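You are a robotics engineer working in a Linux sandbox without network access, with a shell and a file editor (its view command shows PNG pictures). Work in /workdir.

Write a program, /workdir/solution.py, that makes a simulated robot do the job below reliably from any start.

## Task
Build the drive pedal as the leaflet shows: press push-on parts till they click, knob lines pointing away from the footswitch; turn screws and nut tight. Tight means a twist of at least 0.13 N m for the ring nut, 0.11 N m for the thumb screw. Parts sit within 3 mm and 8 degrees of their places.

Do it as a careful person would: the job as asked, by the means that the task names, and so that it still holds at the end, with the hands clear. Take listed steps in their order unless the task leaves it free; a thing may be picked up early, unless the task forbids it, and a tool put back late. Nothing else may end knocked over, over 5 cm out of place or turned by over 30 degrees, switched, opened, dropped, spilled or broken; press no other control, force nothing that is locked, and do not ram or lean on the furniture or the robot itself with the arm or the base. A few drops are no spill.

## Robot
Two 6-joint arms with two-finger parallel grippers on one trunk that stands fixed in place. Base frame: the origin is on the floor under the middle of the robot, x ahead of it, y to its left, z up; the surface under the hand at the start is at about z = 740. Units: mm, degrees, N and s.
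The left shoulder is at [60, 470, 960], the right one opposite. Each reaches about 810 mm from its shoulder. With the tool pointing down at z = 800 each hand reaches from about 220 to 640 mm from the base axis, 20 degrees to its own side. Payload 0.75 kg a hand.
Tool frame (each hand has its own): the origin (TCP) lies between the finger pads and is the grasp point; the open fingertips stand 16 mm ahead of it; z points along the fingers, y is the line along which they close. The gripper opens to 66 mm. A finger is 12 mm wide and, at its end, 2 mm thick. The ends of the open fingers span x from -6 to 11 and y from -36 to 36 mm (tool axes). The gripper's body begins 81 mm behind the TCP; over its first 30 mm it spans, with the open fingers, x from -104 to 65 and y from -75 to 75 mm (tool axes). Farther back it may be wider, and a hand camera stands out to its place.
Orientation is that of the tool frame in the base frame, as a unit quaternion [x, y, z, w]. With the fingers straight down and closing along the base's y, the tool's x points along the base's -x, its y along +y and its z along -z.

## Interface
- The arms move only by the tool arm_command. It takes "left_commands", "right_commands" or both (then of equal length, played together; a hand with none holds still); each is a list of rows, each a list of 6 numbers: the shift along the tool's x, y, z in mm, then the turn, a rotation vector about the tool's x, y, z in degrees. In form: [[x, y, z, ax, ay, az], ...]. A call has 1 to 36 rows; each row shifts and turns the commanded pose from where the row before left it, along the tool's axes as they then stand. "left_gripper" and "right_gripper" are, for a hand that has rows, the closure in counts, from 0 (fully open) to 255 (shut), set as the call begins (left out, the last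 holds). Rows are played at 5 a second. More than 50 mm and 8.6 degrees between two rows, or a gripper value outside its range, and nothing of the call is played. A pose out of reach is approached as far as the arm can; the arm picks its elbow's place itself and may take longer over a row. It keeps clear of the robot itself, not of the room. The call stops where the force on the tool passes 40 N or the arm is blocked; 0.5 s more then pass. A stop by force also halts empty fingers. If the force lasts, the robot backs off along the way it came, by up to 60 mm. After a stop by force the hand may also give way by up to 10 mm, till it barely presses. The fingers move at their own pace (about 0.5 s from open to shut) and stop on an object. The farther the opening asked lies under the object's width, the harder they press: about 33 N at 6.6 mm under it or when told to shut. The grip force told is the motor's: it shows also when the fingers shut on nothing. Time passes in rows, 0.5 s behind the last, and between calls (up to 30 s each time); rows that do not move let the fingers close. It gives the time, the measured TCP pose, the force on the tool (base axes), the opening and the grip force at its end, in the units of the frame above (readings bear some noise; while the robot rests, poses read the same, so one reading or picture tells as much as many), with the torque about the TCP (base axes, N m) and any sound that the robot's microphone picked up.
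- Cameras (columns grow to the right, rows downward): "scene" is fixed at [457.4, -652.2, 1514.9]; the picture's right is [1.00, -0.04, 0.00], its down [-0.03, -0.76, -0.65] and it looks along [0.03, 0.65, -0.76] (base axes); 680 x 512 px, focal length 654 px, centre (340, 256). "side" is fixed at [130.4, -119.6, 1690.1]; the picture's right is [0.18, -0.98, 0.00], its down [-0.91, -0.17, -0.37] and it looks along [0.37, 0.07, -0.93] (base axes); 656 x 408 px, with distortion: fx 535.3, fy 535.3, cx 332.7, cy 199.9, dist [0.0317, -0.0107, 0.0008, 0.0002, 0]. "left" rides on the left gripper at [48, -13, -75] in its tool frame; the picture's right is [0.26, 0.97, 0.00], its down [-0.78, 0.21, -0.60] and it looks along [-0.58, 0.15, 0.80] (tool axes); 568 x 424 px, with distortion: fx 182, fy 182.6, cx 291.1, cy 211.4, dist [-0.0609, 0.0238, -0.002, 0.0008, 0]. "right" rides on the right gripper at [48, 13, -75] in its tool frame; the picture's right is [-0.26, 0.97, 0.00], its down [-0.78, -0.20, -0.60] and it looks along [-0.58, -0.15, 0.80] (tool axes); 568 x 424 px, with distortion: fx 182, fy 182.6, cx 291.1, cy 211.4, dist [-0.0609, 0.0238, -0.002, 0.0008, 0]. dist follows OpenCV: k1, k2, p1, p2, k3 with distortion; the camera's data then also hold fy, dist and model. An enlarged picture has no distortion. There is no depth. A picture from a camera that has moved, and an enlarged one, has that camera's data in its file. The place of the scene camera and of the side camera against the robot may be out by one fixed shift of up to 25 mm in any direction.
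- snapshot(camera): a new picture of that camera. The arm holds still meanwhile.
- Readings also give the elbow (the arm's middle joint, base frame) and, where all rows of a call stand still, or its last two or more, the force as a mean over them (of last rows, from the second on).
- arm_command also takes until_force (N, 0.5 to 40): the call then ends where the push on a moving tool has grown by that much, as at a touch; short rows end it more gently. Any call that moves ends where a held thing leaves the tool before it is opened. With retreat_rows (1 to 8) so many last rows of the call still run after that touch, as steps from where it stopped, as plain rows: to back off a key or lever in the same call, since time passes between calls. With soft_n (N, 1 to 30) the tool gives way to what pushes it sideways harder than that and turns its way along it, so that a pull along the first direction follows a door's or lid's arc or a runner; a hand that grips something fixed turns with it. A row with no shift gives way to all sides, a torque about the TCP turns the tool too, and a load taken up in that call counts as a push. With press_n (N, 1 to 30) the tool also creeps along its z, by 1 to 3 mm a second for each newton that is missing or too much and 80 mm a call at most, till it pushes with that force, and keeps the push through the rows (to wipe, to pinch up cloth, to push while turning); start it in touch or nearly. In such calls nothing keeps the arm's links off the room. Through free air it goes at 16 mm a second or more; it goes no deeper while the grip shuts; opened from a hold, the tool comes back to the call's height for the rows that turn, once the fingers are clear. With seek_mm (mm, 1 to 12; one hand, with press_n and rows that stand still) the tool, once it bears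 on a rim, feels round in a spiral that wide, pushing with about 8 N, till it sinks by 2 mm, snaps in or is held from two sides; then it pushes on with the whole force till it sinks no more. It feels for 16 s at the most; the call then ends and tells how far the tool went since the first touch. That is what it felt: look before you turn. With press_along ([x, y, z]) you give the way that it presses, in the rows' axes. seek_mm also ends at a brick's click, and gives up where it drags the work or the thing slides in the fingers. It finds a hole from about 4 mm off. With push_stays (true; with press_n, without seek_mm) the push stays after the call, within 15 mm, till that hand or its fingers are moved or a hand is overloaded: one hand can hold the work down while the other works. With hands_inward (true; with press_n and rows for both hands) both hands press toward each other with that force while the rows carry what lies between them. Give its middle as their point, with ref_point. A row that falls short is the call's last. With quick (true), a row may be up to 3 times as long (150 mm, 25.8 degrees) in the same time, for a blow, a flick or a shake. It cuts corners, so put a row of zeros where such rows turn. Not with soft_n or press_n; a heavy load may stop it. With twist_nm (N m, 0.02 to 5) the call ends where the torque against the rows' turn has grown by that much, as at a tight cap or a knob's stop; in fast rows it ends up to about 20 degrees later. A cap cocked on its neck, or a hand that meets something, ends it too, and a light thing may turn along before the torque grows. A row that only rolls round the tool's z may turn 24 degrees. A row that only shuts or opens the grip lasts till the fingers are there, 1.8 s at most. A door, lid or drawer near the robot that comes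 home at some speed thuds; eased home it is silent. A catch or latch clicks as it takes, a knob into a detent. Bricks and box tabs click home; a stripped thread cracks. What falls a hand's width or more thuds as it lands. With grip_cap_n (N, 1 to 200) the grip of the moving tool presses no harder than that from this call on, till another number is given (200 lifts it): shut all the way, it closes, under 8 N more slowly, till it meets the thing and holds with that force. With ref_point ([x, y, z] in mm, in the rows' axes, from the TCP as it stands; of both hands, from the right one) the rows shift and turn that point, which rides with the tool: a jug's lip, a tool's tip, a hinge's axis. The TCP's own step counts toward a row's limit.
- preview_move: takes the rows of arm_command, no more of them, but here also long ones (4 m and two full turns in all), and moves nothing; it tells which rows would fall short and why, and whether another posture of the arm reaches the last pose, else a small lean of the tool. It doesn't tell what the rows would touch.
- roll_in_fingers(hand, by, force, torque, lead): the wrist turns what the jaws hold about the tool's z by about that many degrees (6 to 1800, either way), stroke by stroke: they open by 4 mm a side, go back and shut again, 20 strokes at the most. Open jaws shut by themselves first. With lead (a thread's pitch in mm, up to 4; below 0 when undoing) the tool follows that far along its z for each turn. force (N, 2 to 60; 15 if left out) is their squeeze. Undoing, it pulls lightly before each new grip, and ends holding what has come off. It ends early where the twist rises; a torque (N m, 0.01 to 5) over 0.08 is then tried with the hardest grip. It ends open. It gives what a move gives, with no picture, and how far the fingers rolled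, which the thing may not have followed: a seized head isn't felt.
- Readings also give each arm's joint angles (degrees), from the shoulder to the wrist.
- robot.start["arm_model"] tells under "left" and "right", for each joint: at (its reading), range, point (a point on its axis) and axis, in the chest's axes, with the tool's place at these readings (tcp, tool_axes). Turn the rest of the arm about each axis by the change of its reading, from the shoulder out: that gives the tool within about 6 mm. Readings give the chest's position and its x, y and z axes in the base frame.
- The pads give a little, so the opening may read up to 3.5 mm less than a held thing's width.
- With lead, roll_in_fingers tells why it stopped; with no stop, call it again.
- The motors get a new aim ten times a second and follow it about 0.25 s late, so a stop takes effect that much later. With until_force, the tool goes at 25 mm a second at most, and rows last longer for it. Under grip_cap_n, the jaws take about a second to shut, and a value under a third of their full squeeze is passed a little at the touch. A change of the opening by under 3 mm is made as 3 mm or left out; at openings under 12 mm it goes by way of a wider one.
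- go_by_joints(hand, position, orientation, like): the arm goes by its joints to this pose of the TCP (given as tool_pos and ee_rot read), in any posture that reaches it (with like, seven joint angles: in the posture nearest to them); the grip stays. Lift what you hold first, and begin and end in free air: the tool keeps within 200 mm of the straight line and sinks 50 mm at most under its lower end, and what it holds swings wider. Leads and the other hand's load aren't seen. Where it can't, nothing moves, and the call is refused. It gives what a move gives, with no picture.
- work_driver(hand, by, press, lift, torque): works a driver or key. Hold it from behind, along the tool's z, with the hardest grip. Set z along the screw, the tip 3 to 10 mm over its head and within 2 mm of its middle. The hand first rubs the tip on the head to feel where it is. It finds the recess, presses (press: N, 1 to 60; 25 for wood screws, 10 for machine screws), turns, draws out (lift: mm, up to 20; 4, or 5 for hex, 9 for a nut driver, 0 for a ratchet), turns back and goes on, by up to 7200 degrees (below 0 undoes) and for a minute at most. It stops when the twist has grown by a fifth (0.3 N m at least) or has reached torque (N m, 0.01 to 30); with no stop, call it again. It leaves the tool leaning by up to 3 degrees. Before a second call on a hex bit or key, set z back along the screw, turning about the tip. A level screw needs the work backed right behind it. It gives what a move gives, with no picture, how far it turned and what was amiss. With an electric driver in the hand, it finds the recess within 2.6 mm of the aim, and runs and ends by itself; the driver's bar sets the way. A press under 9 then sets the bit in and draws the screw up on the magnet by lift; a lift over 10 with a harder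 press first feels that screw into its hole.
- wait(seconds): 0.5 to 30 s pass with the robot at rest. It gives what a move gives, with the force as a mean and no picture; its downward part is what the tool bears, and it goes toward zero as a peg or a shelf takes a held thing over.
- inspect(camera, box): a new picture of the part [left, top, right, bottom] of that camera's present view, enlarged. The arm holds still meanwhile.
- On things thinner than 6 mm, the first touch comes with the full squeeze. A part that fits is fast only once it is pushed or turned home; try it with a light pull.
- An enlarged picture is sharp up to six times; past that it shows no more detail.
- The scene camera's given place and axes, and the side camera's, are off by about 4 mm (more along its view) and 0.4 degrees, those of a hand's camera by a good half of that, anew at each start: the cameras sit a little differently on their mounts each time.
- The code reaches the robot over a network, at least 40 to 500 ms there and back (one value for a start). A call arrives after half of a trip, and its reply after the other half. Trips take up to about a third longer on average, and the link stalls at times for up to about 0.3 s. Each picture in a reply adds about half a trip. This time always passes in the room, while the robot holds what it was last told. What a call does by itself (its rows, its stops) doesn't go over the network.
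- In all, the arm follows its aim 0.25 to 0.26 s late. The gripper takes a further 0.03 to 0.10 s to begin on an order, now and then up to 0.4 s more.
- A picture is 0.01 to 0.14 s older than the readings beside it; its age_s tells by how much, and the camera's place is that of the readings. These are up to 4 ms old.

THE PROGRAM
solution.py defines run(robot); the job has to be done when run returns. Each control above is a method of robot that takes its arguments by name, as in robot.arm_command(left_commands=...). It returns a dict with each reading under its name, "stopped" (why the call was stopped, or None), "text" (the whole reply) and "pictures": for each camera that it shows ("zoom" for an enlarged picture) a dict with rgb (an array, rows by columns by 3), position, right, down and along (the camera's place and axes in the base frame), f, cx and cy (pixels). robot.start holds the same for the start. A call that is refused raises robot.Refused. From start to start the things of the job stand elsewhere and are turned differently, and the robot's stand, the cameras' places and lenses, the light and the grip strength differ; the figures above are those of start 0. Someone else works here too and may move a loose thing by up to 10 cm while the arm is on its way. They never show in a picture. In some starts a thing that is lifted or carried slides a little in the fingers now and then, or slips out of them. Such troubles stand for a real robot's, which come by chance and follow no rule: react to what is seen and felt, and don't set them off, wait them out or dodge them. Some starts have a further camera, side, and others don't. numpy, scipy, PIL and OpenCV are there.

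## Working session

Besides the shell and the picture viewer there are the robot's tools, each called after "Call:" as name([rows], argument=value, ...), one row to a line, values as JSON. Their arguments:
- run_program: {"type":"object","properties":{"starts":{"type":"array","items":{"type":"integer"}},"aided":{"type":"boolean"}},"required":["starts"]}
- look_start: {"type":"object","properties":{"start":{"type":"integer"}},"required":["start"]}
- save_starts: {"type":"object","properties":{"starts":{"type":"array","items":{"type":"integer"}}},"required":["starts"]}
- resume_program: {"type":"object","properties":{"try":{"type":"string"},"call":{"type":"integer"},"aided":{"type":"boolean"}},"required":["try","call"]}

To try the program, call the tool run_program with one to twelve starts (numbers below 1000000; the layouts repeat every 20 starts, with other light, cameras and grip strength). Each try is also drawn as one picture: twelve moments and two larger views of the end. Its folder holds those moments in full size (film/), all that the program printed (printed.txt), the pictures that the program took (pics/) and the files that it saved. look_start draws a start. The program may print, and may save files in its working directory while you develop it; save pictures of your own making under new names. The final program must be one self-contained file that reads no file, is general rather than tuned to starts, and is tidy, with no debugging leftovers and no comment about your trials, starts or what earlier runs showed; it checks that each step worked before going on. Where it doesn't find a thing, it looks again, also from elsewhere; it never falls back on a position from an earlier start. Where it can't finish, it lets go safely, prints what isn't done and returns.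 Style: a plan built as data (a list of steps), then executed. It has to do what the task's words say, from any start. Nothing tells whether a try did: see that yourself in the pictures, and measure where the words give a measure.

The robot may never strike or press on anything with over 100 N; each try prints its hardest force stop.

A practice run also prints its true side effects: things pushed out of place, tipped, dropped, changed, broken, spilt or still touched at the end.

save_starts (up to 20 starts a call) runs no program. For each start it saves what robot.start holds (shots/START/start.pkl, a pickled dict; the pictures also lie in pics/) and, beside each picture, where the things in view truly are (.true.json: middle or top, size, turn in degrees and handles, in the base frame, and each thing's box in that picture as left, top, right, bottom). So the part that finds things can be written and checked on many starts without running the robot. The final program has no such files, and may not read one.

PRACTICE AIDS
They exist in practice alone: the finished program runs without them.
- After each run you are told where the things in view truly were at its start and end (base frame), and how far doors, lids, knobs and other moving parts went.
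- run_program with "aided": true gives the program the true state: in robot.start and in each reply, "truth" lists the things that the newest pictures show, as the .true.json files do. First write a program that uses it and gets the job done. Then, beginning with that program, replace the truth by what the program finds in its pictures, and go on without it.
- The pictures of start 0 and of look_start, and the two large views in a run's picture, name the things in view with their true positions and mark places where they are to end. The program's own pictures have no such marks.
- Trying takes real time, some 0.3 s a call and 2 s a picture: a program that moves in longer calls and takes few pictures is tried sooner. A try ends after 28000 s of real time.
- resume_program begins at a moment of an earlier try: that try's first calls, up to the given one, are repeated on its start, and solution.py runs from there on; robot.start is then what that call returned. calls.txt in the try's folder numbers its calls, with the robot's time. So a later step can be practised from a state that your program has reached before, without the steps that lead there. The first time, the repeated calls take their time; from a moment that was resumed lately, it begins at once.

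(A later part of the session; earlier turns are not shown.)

```bash
cd /workdir; cat dev/build.py
```

```text
from mat import *  # DEV


# ---------------------------------------------------------------- fitting the parts

Seat = collections.namedtuple('Seat', 'name base place entries fixing')
EXP = {}  # DEV
PITCH, TIGHT = 1.0, {'screw': 0.11, 'nut': 0.13}
PROBES = [np.zeros(3)] * 2 + [0.6 * along(angle) for angle in (0, 120, 240)] + [1.1 * along(angle) for angle in (60, 180, 300)]


def base_of(world, seat):
    return world.plate if seat.base == 'plate' else parts_of(world, seat.base)[0]


def seat_pose(world, seat):
    return base_of(world, seat).pose @ frame(seat.place)


def misfit(part, seat):
    """By how much a part is beside its seat and over it, and by how many degrees it is turned from it."""
    local = inverse(seat_pose(part.world, seat)) @ part.pose
    spins = part.kind.round and part.name not in KEYED_GRIPS
    return norm(local[:2, 3]), local[2, 3], angle_between(local[:3, 2], EZ) if spins else norm(turn_vector(local[:3, :3]))


def sits(part, seat):
    """Whether a part lies in its seat, or has at least entered it, if it is one to be pushed or turned home."""
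    beside, over, turned = misfit(part, seat)
    say('sits', part.name, beside, over, turned, part.fast)  # DEV
    if seat.fixing is None:
        return beside < 1.8 and abs(over) < 2 and turned < (10 if part.kind.round else 4)
    return beside < 4 and -3 < over < seat.entries[-1] - 0.8 and turned < (6 if part.name in KEYED_GRIPS and not part.fast else 15)


def occupant(world, seat):
    """The part that is in a seat, if any."""
    for part in parts_of(world, seat.name):
        if not part.seat and norm(misfit(part, seat)[:2]) < 15 and sits(part, seat):
            part.seat, part.fast = seat, seat.fixing is None
        if part.seat == seat:
            return part
    return None


def plumb(arm, goal):
    """The hand's pose straight under it, at the height of the goal."""
    return shifted(arm.pose, (goal - arm.pose)[2, 3] * EZ)


def line_up(arm, base, place, rise):
    """Brings the held part to rest so far over its place on the base, as seen from close by."""
    foot = apply(arm.held.local, (0, 0, min(arm.held.shape.low[2], 0)))
    for within in (0.45, 0.55, 0.7):
        arm.go(holding_at(arm, base.pose @ place, rise), 5, within=within, pivot=foot)
        check_hold(arm)
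        say('lined up', difference(arm.held.pose, shifted(base.pose @ place, rise * EZ)))  # DEV
        if norm((apply(arm.pose, foot) - apply(holding_at(arm, base.pose @ place, rise), foot)) * (1, 1, 0.4)) < within + 0.1:
            return


def shaken(arm):
    """Allows for what a push may have shifted."""
    arm.hand.loosen([0.3, 0.08])
    arm.world.mat.loosen([0.8, 0.8, 0, 0, 0, 0.2])
    arm.world.plate.loosen([0.4, 0.4, 0, 0, 0, 0.2])


def enter(arm, base, place, entry):
    """Gets the held part past a rim at that height over its place, feeling around for the way in if it lands on the rim."""
    for probe in PROBES:
        line_up(arm, base, shifted(place, probe), entry + 1.5)
        goal = plumb(arm, holding_at(arm, base.pose @ place))
        for force, step in ((0, 3), (2, 1.5)):
            height = arm.press(goal, force, step)
            say('enter', entry, height, difference(arm.pose, goal), devlog.force(arm))  # DEV
        if height < entry - 1.3 or arm.world.clicked:
            return
        arm.relax()
        arm.go(shifted(arm.pose, 2 * EZ), 3)
        shaken(arm)
    raise Trouble(f'the {arm.held.name} does not go in')


def sink(arm, goal, force=3):
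    """Lowers the hand till it is at the goal or gets no further; gives the height that is left."""
    height = arm.pose[2, 3] - goal[2, 3]
    while True:
        last, height = height, arm.press(goal, force, 4)
        say('sink', force, height, difference(arm.pose, goal), devlog.force(arm))  # DEV
        if height < 0.5 or last - height < 1:
            return height


def push_home(arm, goal):
    """Pushes ever harder, till a click has been heard."""
    with contextlib.suppress(Trouble):
        for force in range(4, 38, 3):
            if arm.world.clicked or arm.force > 36 or arm.pose[2, 3] - goal[2, 3] < -2.5:
                return
            arm.press(shifted(goal, -EZ), force, 2)
            say('push', force, difference(arm.pose, goal), devlog.force(arm))  # DEV


def insert(world, seat):
    """Fetches a part, and leaves it in its seat."""
    loose = [part for part in world.parts if part.name == seat.name and not part.seat]
    part, move = fetch(max(loose, key=lambda part: 3 * part.known + part.pose[2, 2]), seat_pose(world, seat))
    arm, base = move.arm, base_of(world, seat)
    place = frame(seat.place, rz(heading((inverse(base.pose) @ move.end)[:3, 0])))
    travel(arm, holding_at(arm, base.pose @ place, seat.entries[0] + 13))
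    check_hold(arm)
    if part.name in KEYED_GRIPS and not part.lined:
        raise Trouble(f'the line of the {part.name} does not show')
    world.clicked = False
    for entry in seat.entries:
        enter(arm, base, place, entry)
    goal = plumb(arm, holding_at(arm, base.pose @ place))
    try:
        sink(arm, goal)
        if seat.fixing == 'click':
            push_home(arm, goal)
    finally:
        arm.relax()
        arm.held = None
        part.put(base, part.pose, [1, 2])
        part.seat, part.fast = seat, seat.fixing is None or seat.fixing == 'click' and world.clicked
        say('down', misfit(part, seat))  # DEV
        let_go(arm, move.grip.width + 2 * move.last_play)
        shaken(arm)
    return arm


def press_top(part):
    """Presses on a part with shut fingers till it clicks."""
    world, top = part.world, part.shape.high[2]
    options = all_round(grips(top * EZ, 'y', 0, (0, 10, 20), (0,)), 30)
    stations = [Station(arm, part, [part.pose], options=options) for arm in world.arms]
    move = cheapest(map(plan_move, stations, stations))
    if move is NO_MOVE:
        raise Trouble(f'the {part.name} cannot be pressed')
    arm = move.arm
    make_room(arm)
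    travel(arm, shifted(part.pose @ move.grip.pose, HOVER * EZ), 0)
    observe(world, look_at(arm, part), part)
    world.clicked = False
    arm.go(shifted(part.pose @ move.grip.pose, 2 * EZ), 7, within=0.9)
    push_home(arm, plumb(arm, shifted(part.pose @ move.grip.pose, -misfit(part, part.seat)[1] * EZ)))
    firmly = arm.force > 30
    arm.relax()
    let_go(arm, 30)
    shaken(arm)
    part.loosen([0.1, 0.1, 2, 0.5, 0.5, 0])
    part.fast = world.clicked or firmly and observe(world, look_at(arm, part), part) and misfit(part, part.seat)[1] < 0.8
    return arm


def plan_strokes(part):
    """The arm, the grip, and the spins of the seat from first to last, with which the fingers can turn a part the farthest."""
    seat, spins, best = seat_pose(part.world, part.seat), np.arange(0, 360, 3), (-np.inf, None)
    for arm in part.world.arms:
        station = Station(arm, part, [seat @ frame(rotation=rz(-spin)) for spin in spins], options=TURNING_GRIPS[part.name])
        for grip, costs in zip(station.options, station.costs):
            hands = station.poses @ grip.pose
            free = [np.isfinite(cost) and hand_clearance(arm, hand, grip.width + 4, [part], False, 2) > 0.8 for hand, cost in zip(hands, costs)]
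            for first in range(len(spins)):
                run = [k % len(spins) for k in itertools.takewhile(lambda k: free[k % len(spins)], range(first, first + 33))]
                if len(run) > 6 and np.abs(np.diff(arm.postures(hands[run]), axis=0)).max() < 12:
                    stroke = -spins[first] - np.linspace(0, 3 * (len(run) - 1), math.ceil(3 * (len(run) - 1) / 8.2) + 1)
                    best = max(best, (len(run) - costs[run].max(), arm, grip, stroke), key=lambda plan: plan[0])
    if best[1] is None:
        raise Trouble(f'there is no room to turn the {part.name}')
    return best[1:]


def stroke_poses(part, grip, spins):
    seat = seat_pose(part.world, part.seat)
    axis = shifted(seat, (part.pose - seat)[:3, 3] * (1, 1, 0))
    return np.array([axis @ frame(PITCH * (spin - spins[0]) / 360 * EZ, rz(spin)) @ grip.pose for spin in spins])


def turn_tight(part):
    """Turns a screw or a nut, stroke by stroke, till it resists so much that the fingers slip on it."""
    world = part.world
    arm, grip, spins = plan_strokes(part)
    say('strokes', arm.side, (seat_pose(world, part.seat) @ grip.pose)[:3, 2], spins[0], spins[-1])  # DEV
    opening, share, twists = grip.width + 6, (spins[0] - spins[-1]) / 360, [0.0] * 4
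    make_room(arm)
    travel(arm, shifted(stroke_poses(part, grip, spins)[0], HOVER * EZ), opening)
    observe(world, look_at(arm, part), part)
    reach_for(arm, stroke_poses(part, grip, spins)[0], opening)
    try:
        for stroke in range(int(8 / share)):
            hands = stroke_poses(part, grip, spins)
            arm.play([arm.aim] + arm.aims_along(arm.postures(hands[1:]), -2 * EZ)[0][:-2], 0)
            twists.append(-arm.twist)
            say('stroke', stroke, 'twist', twists[-1], 'gap', arm.gap, difference(arm.pose, hands[-1]), devlog.force(arm))  # DEV
            if abs(arm.gap - grip.width + 1) > 2:
                raise Trouble(f'the fingers have lost the {part.name}')
            part.fast = np.mean(twists[-4:]) > TIGHT[part.name] + 0.06
            if part.fast:
                break
            arm.follow(list(arm.postures(hands[-2::-1])), opening)
            part.loosen([0.02, 0.02, 0.7 * PITCH * share, 0.1, 0.1, 0])
            part.local = shifted(part.local, -np.clip(misfit(part, part.seat)[1], 0, PITCH * share) * EZ)
            if stroke % 4 == 0 or twists[-1] > TIGHT[part.name]:
                shaken(arm)
                observe(world, look_at(arm, part), part)
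                say('  seen', np.array(misfit(part, part.seat)), EXP['truth'](part))  # DEV
            say('  back', difference(arm.pose, stroke_poses(part, grip, spins)[0]))  # DEV
            arm.settle(stroke_poses(part, grip, spins)[0], 1.0, tries=2)
    finally:
        arm.relax()
        let_go(arm, opening)
        shaken(arm)
        part.loosen([0.2, 0.2, 2, 1, 1, 0])
    return None


def confirm(part, arm=None):
    """Makes sure by sight that a part is in its seat; if not, it counts as loose again."""
    world, seat, fast = part.world, part.seat, part.fast
    if arm and observe(world, look_at(arm, part), part) and sits(part, seat):
        return
    found = locate(world, part)
    part.fast = fast
    if not (found and sits(part, seat)):
        part.seat, part.fast = None, False
        raise Trouble(f'the {part.name} is not in its place')
    if not part.seat:
        part.put(base_of(world, seat), part.pose, [0.3, 1])
        part.seat = seat


def fit_part(world, seat):
    """Puts a part into its seat and makes it fast there, after any earlier part that is found to be lacking."""
    for earlier in SEATS[:SEATS.index(seat)]:
        if earlier in EXP.get('skip', ()): continue  # DEV
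        if not occupant(world, earlier):
            fit_part(world, earlier)
    arm = None if occupant(world, seat) else insert(world, seat)
    part = occupant(world, seat)
    confirm(part, arm)
    if not part.fast:
        confirm(part, {'click': press_top, 'thread': turn_tight}[seat.fixing](part))
    if not part.fast or misfit(part, seat)[1] > 2:
        part.fast = False
        raise Trouble(f'the {part.name} is not home')


SEATS = [Seat('battery', 'plate', (-63, 0, 7), (13, 4.5), None),
         Seat('board', 'plate', (15, 0, 13), (8,), None),
         *[Seat('transistor', 'board', (-1, y, 7), (4.6,), 'click') for y in (0, 18, -18)],
         Seat('lamp', 'board', (-26, 0, 7), (4.6,), 'click'),
         Seat('yellow capacitor', 'board', (-26, -18, 7), (4.6,), 'click'),
         Seat('blue capacitor', 'board', (-26, 18, 7), (4.6,), 'click'),
         Seat('shell', 'plate', (0, 0, 7), (23, 15), None),
         *[Seat('screw', 'plate', (x, 0, 9.5), (7.9,), 'thread') for x in (90, -90)],
         Seat('washer', 'board', (-49, 0, 28), (20.8, 9.5), None),
         Seat('nut', 'board', (-49, 0, 31), (17.8, 8), 'thread'),
         Seat('cap', 'board', (-49, 0, 42), (6.8,), 'click'),
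         *[Seat('knob', 'board', (x, y, 29), (11.8,), 'click') for x, y in POTS]]


# ---------------------------------------------------------------- carrying out the plan

def put_aside(arm):
    """Leaves the held part at a free place, or else where it was taken from."""
    part, move = arm.held, arm.move
    options = [move.grip._replace(pose=inverse(part.local))]
    rests = [(twin, cost) for pose, cost in (*stopovers(part), (move.start, 5)) for twin in twins(part.kind, pose)]
    station = Station(arm, part, *zip(*rests), options=options)
    found = plan_move(station, station)
    move = move._replace(end=move.start) if found is NO_MOVE else found
    travel(arm, holding_at(arm, move.end, HOVER))
    arm.go(holding_at(arm, move.end, 1.5), 5)
    let_go(arm, move.grip.width + 2 * move.last_play)


def recover(world):
    """Frees the hands after a step went wrong, and makes sure of the mat."""
    for arm in world.arms:
        arm.trim /= 2
        arm.joints.loosen([0.1])
        shaken(arm)
        if arm.held and arm.gap < arm.move.grip.width / 2:
            arm.held.lay(shifted(arm.held.pose, (MAT_TOP + 5 - arm.held.middle[2]) * EZ))
            arm.held.known, arm.held = False, None
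        elif arm.held:
            put_aside(arm)
        if arm.astray:
            arm.regain()
        retire(arm)
        arm.grip(FULL_OPENING)
    if world.mat.misses >= 2:
        measure_mat(world)


Step = collections.namedtuple('Step', 'title action details')


def fitting(seats, verb='fit'):
    return [Step(f'{verb} the {seat.name} at {seat.place[:2]} on the {seat.base}', fit_part, (seat,)) for seat in seats]


PLAN = [Step('find the parts', get_bearings, ()),
        Step('draw the mat near', move_mat, (near_place, PULLING_GRIPS, (30,))),
        *fitting(SEATS[:8]),
        *fitting(SEATS[:2], 'check'),
        *fitting(SEATS[8:10]),
        Step('make room for the near screw', move_mat, (work_place, PUSHING_GRIPS, (20, 25))),
        *fitting(SEATS[10:]),
        Step('put the mat back', move_mat, (home_place, PUSHING_GRIPS, (8, 15, 30)))]


def carry_out(world, step):
    """Tries a step several times; gives what went wrong last if it cannot be done."""
    for attempt in range(6):
        try:
            if attempt:
                recover(world)
            step.action(world, *step.details)
            return None
        except (Trouble, world.arms[0].robot.Refused) as trouble:
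            reason = trouble
            say('TROUBLE', trouble)  # DEV
            devlog.trouble()  # DEV
            if attempt == EXP.get('attempts', 6) - 1: break  # DEV
    return reason
```

```bash
cd /workdir; cat dev/grasp.py
```

```text
from search import *  # DEV


# ---------------------------------------------------------------- choosing grips

HOVER = 22.0
Grip = collections.namedtuple('Grip', 'pose width cost')
Move = collections.namedtuple('Move', 'cost arm grip start end first_play last_play')
NO_MOVE = Move(np.inf, *[None] * 6)


def grips(centre, closing, width, pitches, depths, asides=(0,), cost=0.0):
    """Grips that close along an axis of the part, as the hand's pose in the part's frame."""
    base = {'x': rz(90), 'y': np.eye(3), 'z': rx(90)}[closing]
    return [Grip(frame(centre + (base @ ry(180 - pitch)) @ (aside, 0, depth), base @ ry(180 - pitch) @ rz(flip)), width,
                 cost + 0.25 * (max(depths) - depth) + 0.15 * abs(aside))
            for pitch in pitches for flip in (0, 180) for depth in depths for aside in asides]


def round_grips(height, width, low, high, depths=(0, 1, 2, 3.3)):
    """Grips across a round part, and along it, which serve to move it out of a tight place."""
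    return (grips(height * EZ, 'y', width, range(0, 181, 10), depths, (0, -2, 2))
            + grips((low + high) / 2 * EZ, 'z', high - low, (0,), (1.5, 3), (0, -3, 3), 1.5))


def all_round(options, step, centre=(0, 0, 0)):
    """These grips from all sides of an upright axis."""
    return [grip._replace(pose=frame(centre, rz(way)) @ grip.pose) for way in range(0, 360, step) for grip in options]


AROUND = range(-180, 180, 10)
GRIPS = {
    'battery': (grips((0, 1, 11), 'x', 26, range(-60, 61, 10), (1, 2.5, 4))
                + grips((0, 0, 8.5), 'y', 48, AROUND, (0, 3), cost=2) + grips((0, 0, 8.5), 'x', 26, AROUND, (0,), cost=2)),
    'board': (grips((-8, 0, 1), 'y', 50, range(-50, 51, 10), (2, 4), (0, -12, 12))
              + all_round(grips(16 * EZ, 'y', 18, range(0, 51, 10), (5,), cost=2), 30, (-49, 0, 0))),
    'shell': grips((0, 0, 22), 'y', 58, range(-50, 51, 10), (6, 10)),
    'transistor': round_grips(6, 9, -4.6, 11.9),
    'lamp': round_grips(8, 8, -4.6, 23),
    'yellow capacitor': round_grips(7, 10, -4.6, 15),
    'blue capacitor': round_grips(7, 10, -4.6, 15),
    'screw': round_grips(7, 16, -8, 12),
    'washer': grips(1.5 * EZ, 'y', 22, range(0, 51, 10), (0.5, 1.5, 2.5)),
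    'nut': round_grips(4.5, 19, 0, 8),
    'cap': round_grips(5, 22, 0, 11),
    'knob': round_grips(10, 18, 0, 17, (0, 2, 4, 6))}
TURNING_GRIPS = {'screw': grips(9.5 * EZ, 'y', 16, (10, 15, 20, 25, 30), (1.5,), (3,)),
                 'nut': grips(4.5 * EZ, 'y', 19, (0, 10), (1.5,))}
KEYED_GRIPS = {'knob': all_round(grips(10 * EZ, 'y', 18, (0, 10, 20), (0, 3)), 15)}


def twins(kind, pose):
    """The poses that are the same as this one for a round part; the first has its y level."""
    if not kind.round:
        return pose[None]
    level = heading(pose[2, :2]) if abs(pose[2, 2]) < 0.98 else 0
    return np.array([pose @ frame(rotation=rz(level + spin)) for spin in range(0, 360, 15)])


def strain(arm, hands):
    """How awkward these hand poses are for the arm; infinite if they, or the hover over them, are out of reach."""
    q, over = arm.postures(hands), arm.postures(hands + np.outer(np.r_[HOVER * EZ, 0], (0, 0, 0, 1)))
    lean, margin = np.arccos(-hands[..., 2, 2].clip(-1, 1)) / DEG, np.minimum(leeway(q), leeway(over) + 2)
    cost = (lean / 35) ** 2 + 8 * hands[..., 2, 1] ** 2 + np.maximum(14 - margin, 0) / 5 + np.maximum(50 - q[..., 2], 0) / 25
    return np.where((margin > 1) & (lean < 63) & (np.abs(q - over).max(-1) < 25), cost, np.inf)


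def tightness(arm, part, pose, grip):
    """The cost of the lack of room for the fingers and of a free view, and the play to leave the fingers on each side."""
    def room(play, rise):
        return hand_clearance(arm, shifted(pose @ grip.pose, rise * EZ), min(grip.width + 2 * play, FULL_OPENING), [part], False, 2.0)

    closed = room(0, 0)
    for play in (3.5, 2.5, 1.7) if closed > 0.3 else ():
        least = min(closed, *[room(play, rise) for rise in (0, 4, 10, 20)])
        if least > min(closed - 0.01, 1.0) or play < 2 and least > -0.2:
            hidden = hidden_share(arm, shifted(pose @ grip.pose, 4 * EZ), apply(pose, grip.pose[:3, 3]) + 6 * EZ, 5, [part])
            return 1.5 * max(1.2 - least, 0) + 0.5 * (3.5 - play) + 3 * hidden, play
    return np.inf, 0


class Station:
    """What it costs an arm to have each grip on a part at one of some poses. The fingers' room is checked as needed."""

    def __init__(self, arm, part, poses, extras=0.0, options=None):
        self.arm, self.part, self.choices = arm, part, {}
        self.options = options or GRIPS[part.name]
        self.poses = np.vstack([[pose] if options else twins(part.kind, pose) for pose in poses])
        hands = self.poses[None] @ np.array([grip.pose for grip in self.options])[:, None]
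        widths = np.array([grip.width for grip in self.options])[:, None]
        tips = hands[..., 2, 3] - 5 * np.abs(hands[..., 2, 0]) - (widths / 2 + 1.3) * np.abs(hands[..., 2, 1])
        floors = np.where(self.poses[:, 2, 3] + (self.poses[:, 2, :3] @ skin_of(part.shape, 6).T).min(1) > MAT_TOP - 2, MAT_TOP, TABLE)
        usable = (hands[..., 2, 2] < -0.45) & (np.abs(hands[..., 2, 1]) < 0.6) & (tips > floors - 0.3)
        self.costs = np.full(usable.shape, np.inf)
        self.costs[usable] = strain(arm, hands[usable])
        self.costs += np.repeat(np.broadcast_to(extras, len(poses)), len(self.poses) // len(poses))
        self.hoped, self.sure = self.costs.min(1), np.full(len(self.options), np.inf)

    def check(self, g):
        """Counts in the room for the cheapest use of this grip that has not been checked yet."""
        k = self.costs[g].argmin()
        extra, play = tightness(self.arm, self.part, self.poses[k], self.options[g])
        if self.costs[g, k] + extra < self.sure[g]:
            self.sure[g], self.choices[g] = self.costs[g, k] + extra, (self.poses[k], play)
        self.costs[g, k] = np.inf
        self.hoped[g] = min(self.costs[g].min(), self.sure[g])


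def plan_move(start, end, limit=np.inf):
    """About the cheapest grip with which the part can be taken at one station and left at the other."""
    own = np.array([grip.cost for grip in start.options])
    for count in range(9000):
        hoped, sure = own + start.hoped + end.hoped, own + start.sure + end.sure
        g = hoped.argmin()
        if not hoped[g] < min(limit, sure.min() - 0.05 - count / 400):
            break
        (start if start.sure[g] - start.hoped[g] > end.sure[g] - end.hoped[g] else end).check(g)
    g = sure.argmin()
    if not sure[g] < limit:
        return NO_MOVE
    (first, first_play), (last, last_play) = start.choices[g], end.choices[g]
    return Move(sure[g], start.arm, start.options[g], first, last, first_play, last_play)


def cheapest(moves):
    return min([NO_MOVE, *moves], key=lambda move: move.cost)


def resting_at(kind, point):
    """The poses in which a part may be left lying at that place."""
    lying = resting((90,), 30) if kind.round and kind.name != 'washer' else []
    standing = [] if kind.wires else [np.eye(3)] if kind.round else headings(30)
    return [frame(point - (rest[2] @ kind.skin.T).min() * EZ - rest @ kind.shape.middle, rest) for rest in standing + lying]


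def rests_freely(part, pose):
    """Whether the part would touch nothing there, and be borne by the table or by the mat alone."""
    world, skin = part.world, apply(pose, skin_of(part.shape, 3))
    beyond = np.abs(apply(inverse(world.mat.pose), skin)[:, :2]) - world.mat.shape.high[:2]
    borne = skin[:, 2].min() < MAT_TOP - 2 or beyond.max() < 0
    return borne and clearance(world, skin + 3.5 * EZ, [part], 3) > 2.8


def free_rests(part, points, count):
    """Poses for a part to be left in, with their costs, at the roomiest of the points, which have costs of their own."""
    world, rests, chosen = part.world, [], []
    others = [body for body in (world.mat, world.plate, *world.parts) if body.known and body is not part]
    skin = np.vstack([apply(body.pose, skin_of(body.shape, 6)) for body in others])
    costs = []
    for point, cost in points:
        gaps = np.linalg.norm((skin - point)[:, :2], axis=1) - 0.3 * (skin[:, 2] - point[2] - 12).clip(0)
        room = gaps[skin[:, 2] > point[2] + 2].min() - part.shape.reach
        costs.append(cost + max(30 - room, 0) / 6 if room > 3 - 0.7 * part.shape.reach else np.inf)
    for k in np.argsort(costs)[:min(np.isfinite(costs).sum(), 60)]:
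        if len(chosen) < count and all(norm(points[k][0] - other) > 45 for other in chosen):
            free = [(pose, costs[k]) for pose in resting_at(part.kind, points[k][0]) if rests_freely(part, pose)]
            rests, chosen = rests + free, chosen + [points[k][0]] * bool(free)
    return rests


def mat_points(world, reach):
    """Places on the mat for a part of that size, in the mat's frame."""
    edge = world.mat.shape.high[:2] - max(0.5 * reach, 15)
    return grid(np.linspace(-edge[0], edge[0], 17), np.linspace(-edge[1], edge[1], 41), [0])


def stopovers(part):
    """Poses in which a part can be left and taken anew: behind the mat, on it, and in front of it between the arms."""
    world = part.world
    behind = [(point, norm(point - (560, -280, TABLE)) / 150) for point in grid(range(540, 630, 20), range(-410, 160, 20), [TABLE])]
    on = [(point, abs(point[1]) / 100 + max(point[0] - 330, 0) / 100) for point in apply(world.mat.pose, mat_points(world, part.shape.reach))]
    ahead = [(point, abs(point[1]) / 100 + 1) for point in grid(range(230, 300, 10), range(-120, 121, 20), [TABLE])]
    return [rest for points in (behind, on, ahead) for rest in free_rests(part, points, 1)]


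def route(part, seat, content):
    """The next move that takes a part towards its seat, and whether it gets there."""
    arms, options = part.world.arms, KEYED_GRIPS.get(part.name)
    ends = [Station(arm, part, [seat], 0, options) for arm in arms]

    def onward(pose, limit):
        return cheapest(plan_move(Station(end.arm, part, [pose], 0, options), end, limit) for end in ends)

    direct = onward(part.pose, np.inf)
    say('direct', part.name, direct.cost)  # DEV
    if direct.cost < content:
        return direct, True
    poses, extras = [], []
    for pose, cost in stopovers(part):
        hopeless = 20 + angle_between(pose[:3, 2], EZ) / 20 + norm(pose[:3, 3] - seat[:3, 3]) / 100
        poses.append(pose), extras.append(cost + min(onward(pose, min([*extras, 12]) + 3 - cost).cost, hopeless))
    first = cheapest(plan_move(Station(arm, part, [part.pose]), Station(arm, part, poses, extras)) for arm in arms if poses)
    say('by stopover', first.cost)  # DEV
    if not np.isfinite(min(direct.cost, first.cost)):
        raise Trouble(f'the {part.name} cannot be gripped where it lies')
    return (direct, True) if direct.cost < first.cost + 1 else (first, False)


# ---------------------------------------------------------------- taking and leaving

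def look_at(arm, part):
    return arm.look(part.middle, part.shape.reach + 12)


def carried(part, before):
    """The motion that has taken the part from that pose to its present one, without a round part's spin."""
    if not part.kind.round:
        return part.pose @ inverse(before)
    turning = aligning(before[:3, 2], part.pose[:3, 2])
    return frame(part.middle - turning @ apply(before, part.shape.middle), turning)


def reach_for(arm, goal, opening):
    """Lowers the open hand to a grip from right over it."""
    arm.go(shifted(goal, min(arm.pose[2, 3] - goal[2, 3], HOVER) * EZ), 7, within=1.3)
    arm.go(goal, 7, within=0.9)
    say('at grip', difference(arm.pose, goal))  # DEV
    if norm(arm.pose[:3, 3] - goal[:3, 3]) > 3:
        let_go(arm, opening)
        raise Trouble('the fingers met something')


def take(part, move):
    """Picks a part up, and sees how it sits in the fingers."""
    arm, grip, before = move.arm, move.grip, part.pose
    opening = grip.width + 2 * move.first_play
    say('take', part.name, arm.side, 'cost', move.cost, 'z', grip.pose[:3, 2], (move.start @ grip.pose)[:3, 2], grip.pose[:3, 3], part.middle)  # DEV
    make_room(arm)
    travel(arm, shifted(move.start @ grip.pose, HOVER * EZ), opening)
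    part.loosen([0.3, 0.6])
    if observe(arm.world, look_at(arm, part), part) is False or angle_between(before[:3, 2], part.pose[:3, 2]) > 15:
        raise Trouble(f'the {part.name} is not where it was')
    start = carried(part, before) @ move.start
    reach_for(arm, start @ grip.pose, opening)
    local = inverse(arm.pose) @ start
    gap = arm.grip(0)
    say('gap', gap, grip.width)  # DEV
    if not grip.width - 4 < gap < grip.width + 2:
        let_go(arm, opening)
        raise Trouble(f'the fingers did not get the {part.name}')
    square = aligning(local[:3, :3] @ grip.pose[:3, 1], EY)
    inner = apply(local, grip.pose[:3, 3])
    part.attach(arm.hand, frame(inner * (1, 0, 1), square) @ shifted(local, -inner), [0.7, 0.15, 0.5, 0.7, 3, 0.7])
    arm.held, arm.move, part.seat = part, move._replace(start=start), None
    arm.go(shifted(arm.pose, HOVER * EZ), 7)
    check_hold(arm)


def check_hold(arm):
    """Measures the held part again, unless something hides it."""
    part, world = arm.held, arm.world
    view, before = look_at(arm, part), part.local
    for doubt in ([0.2, 0.05, 0.2, 0.2, 0.7, 0.2], [2.5, 0.5, 2, 2, 12, 2]):
        part.loosen(doubt)
        if register(world, view, part).get(part, 1) >= MATCH and arm.gap > arm.move.grip.width - 4:
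            read_line(view, part)
            say('in hand', difference(part.local, before))  # DEV
            return
    raise Trouble(f'the {part.name} has slipped')


def holding_at(arm, pose, rise=0.0):
    """The hand's pose that has the held part so far over that pose."""
    return shifted(pose, rise * EZ) @ inverse(arm.held.local)


def let_go(arm, opening):
    """Opens the fingers and lifts the hand."""
    part, arm.held = arm.held, None
    if part:
        part.lay(part.pose, (1.5, 4))
    arm.grip(opening)
    arm.go(shifted(arm.pose, HOVER * EZ), 6)


def set_down(move):
    arm = move.arm
    travel(arm, holding_at(arm, move.end, HOVER))
    check_hold(arm)
    arm.go(holding_at(arm, move.end, -0.3), 6)
    say('set down', difference(arm.held.pose, move.end))  # DEV
    let_go(arm, move.grip.width + 2 * move.last_play)


def pin_down(part):
    """Makes sure of where a loose part is, and searches for it if it has gone; gives the part."""
    world = part.world
    for _ in range(3):
        if part.known and locate(world, part):
            return part
        search(world, part.kind)
        part = parts_of(world, part.name)[-1]
    raise Trouble(f'the {part.name} cannot be made out')


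def fetch(part, seat):
    """Takes a part in a grip that suits its seat, setting it down on the way if that needs another grip."""
    for content in (7, 10, 14, 30):
        part = pin_down(part)
        move, final = route(part, seat, content)
        take(part, move)
        if final:
            return part, move
        set_down(move)
    raise Trouble(f'the {part.name} cannot be turned the right way')
```

```bash
cd /workdir; cat dev/arm.py; cat dev/motion.py
```

```text
from world import *  # DEV
import devlog  # DEV


# ---------------------------------------------------------------- the arms

SHOULDERS = {'left': np.array([60.0, 470, 960]), 'right': np.array([60.0, -470, 960])}
UPPER_ARM, FOREARM, WRIST_TO_TOOL = np.array([59.55, 0, 300]), 300.0, 199.7
TIP = frame((3.4, 0, 15))
LOWEST, HIGHEST = np.array([-165, -95, 24, -165, 16, -166.0]), np.array([165, 66, 165, 165, 120, 166.0])
SAG = np.array([0, 0.0029, 0.0015, 0.0027, 0.0027, 0])
STICKING = np.array([0.12, 0.45, 0.28, 0.08, 0.08, 0.08])
STIFFNESS = np.array([43, 265, 227, 78, 37, 10.4]) * 1000 * DEG
PACE = np.array([1.6, 1.6, 1.4, 0.9, 1, 0.7])
SLACK = np.array([0.2, 0.05])
FULL_OPENING = 66.0


class Trouble(Exception):
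    """A step did not go as it should."""


def chain(shoulder, q):
    """A point and the axis of each joint, and the pose of the fingertips."""
    upper = rz(q[0]) @ ry(q[1])
    fore = upper @ ry(q[2] - 90)
    twisted = fore @ rx(q[3])
    tool = twisted @ ry(q[4]) @ rx(q[5]) @ ry(90)
    elbow = shoulder + upper @ UPPER_ARM
    wrist = elbow + FOREARM * fore[:, 0]
    points = np.array([shoulder, shoulder, elbow, wrist, wrist, wrist])
    axes = np.array([EZ, upper[:, 1], upper[:, 1], fore[:, 0], twisted[:, 1], tool[:, 2]])
    return points, axes, frame(wrist + WRIST_TO_TOOL * tool[:, 2], tool) @ TIP


def jacobian(points, axes, pivot):
    return np.vstack([np.cross(axes, pivot - points).T * DEG, axes.T])


def postures(shoulder, poses):
    """The joint angles for fingertip poses; not a number where they are too far."""
    tools = np.asarray(poses) @ inverse(TIP)
    wrist = tools[..., :3, 3] - WRIST_TO_TOOL * tools[..., :3, 2] - shoulder
    waist, out, up = np.arctan2(wrist[..., 1], wrist[..., 0]), np.hypot(wrist[..., 0], wrist[..., 1]), wrist[..., 2]
    span, upper, crook = np.hypot(out, up), norm(UPPER_ARM), math.atan2(UPPER_ARM[0], UPPER_ARM[2])
    with np.errstate(invalid='ignore'):
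        lift = np.arctan2(out, up) - np.arccos((upper ** 2 + span ** 2 - FOREARM ** 2) / (2 * upper * span)) - crook
        elbow = np.pi - np.arccos((upper ** 2 + FOREARM ** 2 - span ** 2) / (2 * upper * FOREARM)) + crook
    pitch = lift + elbow - np.pi / 2
    ahead = np.stack([np.cos(waist) * np.cos(pitch), np.sin(waist) * np.cos(pitch), -np.sin(pitch)], -1)
    aside = np.stack([-np.sin(waist), np.cos(waist), 0 * waist], -1)
    w = np.stack([ahead, aside, np.cross(ahead, aside)], -2) @ tools[..., :3, :3] @ ry(-90)
    return np.stack([waist, lift, elbow, np.arctan2(w[..., 1, 0], -w[..., 2, 0]), np.arccos(w[..., 0, 0].clip(-1, 1)),
                     np.arctan2(w[..., 0, 1], w[..., 0, 2])], -1) / DEG


def leeway(q):
    """How many degrees these postures keep from the nearest limit."""
    return np.nan_to_num(np.minimum(q - LOWEST, HIGHEST - q).min(-1), nan=-90)


def between(start, end, share):
    return nudged(start, difference(end, start) * share)


def eased(length, stride):
    """The shares of a way for rows that start and end gently."""
    count = int(math.ceil(1.4 * length / stride + 0.01))
    even = np.arange(1, count + 1) / count
    return even - 0.7 * np.sin(2 * np.pi * even) / (2 * np.pi)


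class Joints(Body):
    """The fingertips' pose by the motors' readings; its six numbers are the joints' zero errors."""

    def __init__(self, world, side):
        super().__init__(world, side + ' arm', None, np.eye(4), [1.5])
        self.shoulder, self.reading, self.zero = SHOULDERS[side], np.zeros(6), np.zeros(6)

    def slopes(self, pivot):
        slopes = np.zeros((6, len(self.world.cover)))
        slopes[:, self.index] = jacobian(self.points, self.axes, pivot)
        return slopes

    def correct(self, step):
        self.zero = self.zero + step
        self.points, self.axes, self.local = chain(self.shoulder, self.reading + self.zero)


class Arm:
    """One arm with its gripper and camera. Its joints are soft and stick, so it steers them by their readings."""

    def __init__(self, robot, world, side):
        self.robot, self.world, self.side, self.shoulder = robot, world, side, SHOULDERS[side]
        self.signs = np.array([1, 1, 1, 1, 1, 1] if side == 'right' else [-1, 1, 1, -1, 1, -1])
        self.joints = Joints(world, side)
        self.hand = Body(world, side + ' hand', self.joints, np.eye(4), SLACK, palm_shape())
        self.fingers = [Body(world, side + ' finger', self.hand, np.eye(4), [0], finger_shape(k)) for k in (-1, 1)]
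        self.gap, self.aim, self.trim, self.held = -1.0, None, np.zeros((3, 6)), None
        self.astray, self.pressing, self.move, self.played = True, False, None, 0
        self.read(robot.start)
        self.lens = robot.start['pictures'][side]
        self.camera = Body(world, side + ' camera', self.hand, inverse(self.hand.pose) @ camera_pose(self.lens), [2.5, 0.25])

    @property
    def q(self):
        return self.joints.reading

    @property
    def pose(self):
        return self.hand.pose

    def read(self, reply):
        """Takes the joint angles from a reply, sharpened by the tool's pose in it."""
        q = np.delete(reply[self.side + '_joint angles'], 2) * self.signs
        told = frame(reply[self.side + '_tool_pos'], Rotation.from_quat(reply[self.side + '_ee_rot']).as_matrix()) @ TIP
        points, axes, pose = chain(self.shoulder, q)
        slopes = jacobian(points, axes, pose[:3, 3])
        q = q + np.linalg.solve(slopes.T @ slopes + 2.5 * np.eye(6), slopes.T @ difference(told, pose))
        self.world.fade(self.hand, math.exp(-norm(q - self.q) / 40), SLACK)
        self.joints.reading, self.force = q, norm(reply[self.side + '_wrist_force'])
        self.twist = np.dot(reply[self.side + '_moment'], pose[:3, 2])
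        self.joints.correct(np.zeros(6))
        if abs(reply[self.side + '_finger_gap'] - self.gap) > 0.25:
            self.gap = reply[self.side + '_finger_gap']
            for finger, k in zip(self.fingers, (-1, 1)):
                finger.attach(self.hand, frame((0, k * self.gap / 2, 0)), [0.03, 0.15, 0.03, 0.05, 0.05, 0.05])

    def postures(self, poses):
        """The readings at which the fingertips truly have these poses."""
        return postures(self.shoulder, np.asarray(poses) @ inverse(self.hand.local)) - self.joints.zero

    def pose_at(self, q):
        return chain(self.shoulder, q + self.joints.zero)[2] @ self.hand.local

    def aim_for(self, q, ways=np.zeros(6, int), force=np.zeros(3)):
        """The aim that brings the joints to q from these sides, against their weight, friction and a force."""
        points, axes, pose = chain(self.shoulder, q)
        weight = np.cross(points[5] + 95 * axes[5] - points, -EZ)
        load = (axes * np.cross(pose[:3, 3] - points, force)).sum(1) / STIFFNESS - SAG * (axes * weight).sum(1)
        friction = STICKING + [0, 0.55 * abs(load[1]), 0, 0, 0, 0]
        return q + load + friction * ways + self.trim[ways, np.arange(6)]

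    def aims_along(self, path, force=np.zeros(3)):
        """The aims that lead through the postures and then leave the joints free of strain."""
        steps = np.diff([self.q, *path], axis=0)
        ways = np.where(np.abs(steps) > 0.002, np.sign(steps), 0).astype(int)
        aims = [self.aim_for(q, way, force) for q, way in zip([self.q, *path], [ways[0], *ways])]
        return aims + [aims[-1]] * 2, ways[-1]

    def rows(self, aims):
        """The rows of arm_command that lead through the aims."""
        rows, last = [], chain(self.shoulder, self.aim)[2] @ inverse(TIP)
        for aim in aims:
            start, end = last, chain(self.shoulder, aim)[2] @ inverse(TIP)
            step = difference(end, start)
            count = int(max(norm(step[:3]) / 49, norm(step[3:]) / 8.4)) + 1
            for k in range(1, count + 1):
                pose = between(start, end, k / count)
                row, last = inverse(last) @ pose, pose
                rows.append([float(value) for value in (*row[:3, 3], *turn_vector(row[:3, :3]))])
        self.aim, self.pressing, self.played = aims[-1], False, self.played + len(rows)
        return rows

    def play(self, aims, opening=None, **options):
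        play({self: aims}, {self: opening}, **options)

    def anchor(self, q):
        """Goes by the joints to a posture, after which the aim is known again."""
        aim = self.aim_for(q)
        tool = chain(self.shoulder, aim)[2] @ inverse(TIP)
        self.world.hear(self.robot.go_by_joints(
            hand=self.side, position=tool[:3, 3].tolist(), orientation=Rotation.from_matrix(tool[:3, :3]).as_quat().tolist(),
            like=np.insert(aim * self.signs, 2, 0).tolist()))
        self.aim, self.astray, self.played = aim, False, 0

    def regain(self):
        """After a stop, lifts the hand clear and makes its aim known again."""
        self.play(self.aims_along(self.straight(shifted(self.pose, 35 * EZ), 8))[0])
        self.anchor(self.q)

    def follow(self, path, opening=None, learn=True):
        aims, ways = self.aims_along(path)
        self.play([self.aim_for(self.q)] * (opening is not None) + aims + [self.aim_for(path[-1])], opening)
        if np.abs(path[-1] - self.q).max() > 4:
            self.astray = True
            say('lag', path[-1], self.q, path[0], len(path))  # DEV
            raise Trouble('the arm did not get to its place')
        if learn:
            miss = np.clip(path[-1] - self.q, -0.4, 0.4) * np.abs(ways)
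            self.trim[ways, np.arange(6)] = np.clip(self.trim[ways, np.arange(6)] + 0.3 * miss, -0.45, 0.45)
            self.trim[0] = (self.trim[1] + self.trim[-1]) / 2

    def straight(self, goal, stride=15.0, start=None):
        """The postures along the straight way of the fingertips."""
        start = self.pose if start is None else start
        step = difference(goal, start)
        path = self.postures([between(start, goal, share) for share in eased(max(norm(step[:3]), 3 * norm(step[3:])), stride)])
        if not leeway(path).min() > -6:
            raise Trouble('the way is out of reach')
        return list(path)

    def settle(self, goal, within=0.3, pivot=None, tries=4):
        """Corrects with as few joints as will do, till the pivot (or the fingertips) is within so many mm."""
        trim = self.trim.copy()
        for _ in range(tries):
            error = difference(goal, self.pose)
            point = self.pose[:3, 3] if pivot is None else apply(self.pose, pivot)
            error[:3] += np.cross(error[3:] * DEG, point - self.pose[:3, 3])
            scale = np.array([1, 1, 0.6, 0.25, 0.25, 0.25])
            print('   settle', error.round(2)) if self.world.verbose > 1 else None  # DEV
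            if norm(error * scale) < within:
                return True
            slopes = jacobian(self.joints.points, self.joints.axes, point) * scale[:, None]
            best = (np.inf, None)
            for used in itertools.product((0, 1), repeat=6):
                part = slopes * used
                step = np.linalg.solve(part.T @ part + 1e-3 * np.eye(6), part.T @ (error * scale))
                cost = norm(error * scale - part @ step) ** 2 + np.dot(used, [0.06, 0.1, 0.06, 0.01, 0.01, 0.005])
                best = min(best, (cost, tuple(step)))
            self.follow([self.q + best[1]])
        self.trim = (self.trim + trim) / 2
        return False

    def go(self, goal, stride=15.0, within=None, opening=None, pivot=None):
        self.follow(self.straight(goal, stride), opening)
        if within:
            self.settle(goal, within, pivot)

    def press(self, goal, force, step):
        """Sinks by a step towards the goal and leans on what is in the way; gives the height that is left."""
        target = shifted(goal, max(self.pose[2, 3] - goal[2, 3] - step, 0) * EZ)
        before, end = self.postures([shifted(target, EZ), target])
        ways = np.where(np.abs(end - before) > 0.01, np.sign(end - before), 0).astype(int)
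        first, last = self.aim if self.pressing else self.aim_for(self.q, ways), self.aim_for(end, ways, -force * EZ)
        self.play(list(np.linspace(first, last, int(np.abs((last - first) * PACE).max() / 0.5) + 3)) + [last] * 2)
        self.pressing = True
        return self.pose[2, 3] - goal[2, 3]

    def relax(self):
        """Takes the strain off the joints where they are."""
        end = self.aim_for(self.q)
        self.play(list(np.linspace(self.aim, end, int(np.abs((end - self.aim) * PACE).max() / 2) + 3)[1:]))

    def grip(self, opening, **options):
        """Sets the fingers and gives the gap that they come to."""
        self.play([self.aim] * 3, opening, **options)
        return self.gap

    def look(self, point, radius):
        """An enlarged picture of the surroundings of a point."""
        lens, local = self.lens, apply(inverse(self.camera.pose), point)
        matrix = np.array([[lens['f'], 0, lens['cx']], [0, lens.get('fy', lens['f']), lens['cy']], [0, 0, 1]])
        middle = cv2.projectPoints(local[None], np.zeros(3), np.zeros(3), matrix, np.array(lens.get('dist', np.zeros(5))))[0]
        size = np.array(lens['rgb'].shape[1::-1])
        half = size / 2 * np.clip(2 * radius * lens['f'] / max(local[2], 20) / size[1], 1 / 6, 0.9)
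        middle = np.clip(middle.ravel(), half + 1, size - half - 1)
        reply = self.robot.inspect(camera=self.side, box=np.r_[middle - half, middle + half].tolist())
        view = View(reply['pictures']['zoom'], self.camera)
        return view


def play(aims, openings={}, **options):
    """Plays aims on one arm or both together."""
    rows = {arm: arm.rows(aims[arm]) for arm in aims}
    count, any_arm = max(map(len, rows.values())), next(iter(aims))
    for first in range(0, count, 36):
        orders = dict(options)
        for arm in rows:
            orders[arm.side + '_commands'] = (rows[arm] + [[0.0] * 6] * (count - len(rows[arm])))[first:first + 36]
            if openings.get(arm) is not None:
                orders[arm.side + '_gripper'] = int(np.clip(round(255 * (1 - openings[arm] / FULL_OPENING)), 0, 255))
        reply = any_arm.world.hear(any_arm.robot.arm_command(**orders))
        [devlog.trace(arm) for arm in rows]  # DEV
        if reply['stopped'] or 'out of reach' in reply['text']:
            for arm in rows:
                arm.aim, arm.astray = arm.aim_for(arm.q), True
            raise Trouble(f"the arm was stopped ({reply['stopped'] or 'out of reach'})")
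from arm import *  # DEV


# ---------------------------------------------------------------- moving among the things

CRUISE = 840.0
SIGHT = unit((-0.17, 0, 1))
STANCES = np.array([rz(way) @ ry(180 - lean) @ rz(roll + way) for lean in (0, 15, 30, 45, 60)
                    for way in range(0, 360, 30 if lean else 360) for roll in range(0, 360, 30)])


@functools.cache
def finger_skin():
    points = []
    for depth in np.r_[np.arange(0, 24, 1.5), np.arange(24, 97, 4)]:
        corners = finger_corners(min(depth, 68), 1) + 0.02 * depth * np.array([(-1, 0, 0), (1, 0, 0), (1, 1, 0), (-1, 1, 0)])
        corners[:, 2] = -depth
        for a, b in zip(corners, np.roll(corners, 1, 0)):
            points += list(np.linspace(a, b, int(norm(b - a) / (1.5 + depth / 15)) + 1, endpoint=False))
    return np.array(points)


@functools.cache
def skin_of(shape, spacing, grow=0.0):
    return shape.skin(spacing, grow)


def hand_skin(arm, gap, loaded=True):
    """Points on the fingers, the palm and what the hand holds, in the hand's frame."""
    finger = finger_skin() + EY * gap / 2
    points = [finger, finger * (1, -1, 1), skin_of(arm.hand.shape, 11, 4)]
    if loaded and arm.held:
        points.append(apply(arm.held.local, skin_of(arm.held.shape, 3)))
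    return np.vstack(points)


def clearance(world, points, but=(), limit=8.0):
    """How far these points keep from all that is known to stand about."""
    low, high = points.min(0), points.max(0)
    bodies = world.standing(*but)
    middles = np.array([body.middle for body in bodies])
    for body, gap in zip(bodies, np.linalg.norm(np.maximum(np.maximum(low - middles, middles - high), 0), axis=1)):
        if gap < body.shape.reach + limit and limit > -1:
            limit = body.shape.clearance(apply(inverse(body.pose), points), limit)
    return limit


def hidden_share(arm, hand, point, size, but):
    """How much of the surroundings of a point the things hide from the camera of a hand at this pose."""
    marks = point + size * np.array([(0, 0, 0), (1, 0, 0), (-1, 0, 0), (0, 1, 0), (0, -1, 0)])
    eye, hidden = apply(hand, arm.camera.local[:3, 3]), np.zeros(len(marks), bool)
    for body in arm.world.standing(arm.world.room, *but):
        if norm(body.middle - point) < body.shape.reach + norm(eye - point):
            back = inverse(body.pose)
            hidden |= body.shape.hides(apply(back, marks), apply(back, eye))
    return hidden.mean()


def hand_clearance(arm, pose, gap, but=(), loaded=True, limit=8.0):
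    return clearance(arm.world, apply(pose, hand_skin(arm, gap, loaded)), but, limit)


def sweep(start, end):
    return [start + (end - start) * share for share in eased(np.abs((end - start) * PACE).max(), 8.0)]


def hoisted(arm, q, skin, inward=0.0):
    """The posture with the hand raised as far as it must be to pass over the things."""
    pose = arm.pose_at(q)
    lack = max(CRUISE - apply(pose, skin)[:, 2].min(), 0)
    for back in np.arange(inward, inward + 60, 3) if lack or inward else ():
        raised = arm.postures(shifted(pose, lack * EZ + back * unit((arm.shoulder - pose[:3, 3]) * (1, 1, 0))))
        if raised[2] > LOWEST[2] - 6:
            return np.clip(q + wrap(raised - q), LOWEST - 4, HIGHEST + 4)
    return q


def ways_to(arm, goal, gap):
    """Ways to the goal as three legs of postures: direct, then over the things, then also nearer to the shoulder."""
    end, skin = arm.postures(goal), hand_skin(arm, gap)
    yield [], sweep(arm.q, end), []
    for inward in (0, 50, 110):
        with contextlib.suppress(Trouble):
            up, over = hoisted(arm, arm.q, skin), hoisted(arm, end, skin)
            stops = [up, hoisted(arm, up, skin, inward), hoisted(arm, over, skin, inward), over]
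            across = [hoisted(arm, q, skin) for a, b in zip(stops, stops[1:]) for q in sweep(a, b)]
            yield arm.straight(arm.pose_at(up), 25), across, arm.straight(goal, 18, arm.pose_at(over))


def travel(arm, goal, opening=None, within=None):
    """Takes the hand to the goal by the first way that is free."""
    if not leeway(arm.postures(goal)) > -4:
        raise Trouble('a place is out of reach')
    if arm.astray:
        arm.regain()
    elif arm.played > 200:
        with contextlib.suppress(arm.robot.Refused):
            arm.anchor(arm.q)
    gap, best = max(arm.gap, opening or 0), (-np.inf, None)
    for up, across, down in ways_to(arm, goal, gap):
        stops = np.array([*([arm.q] + up)[-1:], *across])
        probes = np.vstack([stops[-1], *np.linspace(stops[:-1], stops[1:], 3, endpoint=False)])
        room = min(hand_clearance(arm, arm.pose_at(q), gap, limit=12) for q in probes)
        if room > best[0] + 1:
            best = room, up + across + down
        if room >= 11:
            break
    if best[0] < 1:
        raise Trouble('there is no free way')
    arm.follow(best[1] or [arm.q], opening)
    if within:
        arm.settle(goal, within)


def rest_pose(arm):
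    return frame(arm.shoulder * (1, 0.93, 0) + (270, 0, 900), ry(180))


def retire(arm):
    if norm(arm.pose[:3, 3] - rest_pose(arm)[:3, 3]) > 25:
        travel(arm, rest_pose(arm))


def effort(arm, q):
    """How unwelcome postures are: far from the present one, near a limit or near full stretch."""
    return (np.abs((q - arm.q) * PACE).max(-1) / 100 + np.maximum(10 - leeway(q), 0) / 5
            + np.maximum(45 - q[..., 2], 0) / 15)


def viewpoint(arm, point, distance, way=-EZ, unlike=(), but=(), size=6.0):
    """A hand pose whose camera sees the point freely, about along the given way and not along the unlike ones."""
    rays, choices = STANCES @ SIGHT, []
    for stretch in (1, 1.25, 1.6):
        poses = np.tile(np.eye(4), (len(STANCES), 1, 1))
        poses[:, :3, :3] = STANCES
        poses[:, :3, 3] = point - stretch * distance * rays - STANCES @ arm.camera.local[:3, 3]
        q = arm.postures(poses)
        cost = effort(arm, q) + np.arccos((rays @ unit(way)).clip(-1, 1)) / DEG / 15 + 5 * (stretch - 1)
        for other in unlike:
            cost += np.maximum(35 - np.arccos((rays @ unit(other)).clip(-1, 1)) / DEG, 0) / 4
        choices += [(cost[k], poses[k]) for k in np.flatnonzero((leeway(q) > 2) & (poses[:, 2, 3] > MAT_TOP + 38))]
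    best = (np.inf, None)
    for cost, pose in sorted(choices, key=lambda choice: choice[0])[:150]:
        if cost < best[0] and hand_clearance(arm, pose, arm.gap, limit=17) >= 16:
            best = min(best, (cost + 6 * hidden_share(arm, pose, point, size, but), pose), key=lambda choice: choice[0])
    return best


def behold(arms, point, distance, radius, **wishes):
    """Brings the handiest camera to the point and takes a picture."""
    choices = [(*viewpoint(arm, point, distance, **wishes), arm) for arm in arms]
    _, pose, arm = min(choices, key=lambda choice: choice[0] + (norm(choice[2].pose[:3, 3] - rest_pose(choice[2])[:3, 3]) < 25))
    if pose is None:
        raise Trouble('a place cannot be looked at')
    make_room(arm)
    travel(arm, pose)
    return arm.look(point, radius)


def make_room(arm):
    for other in arm.world.arms:
        if other is not arm:
            retire(other)
```

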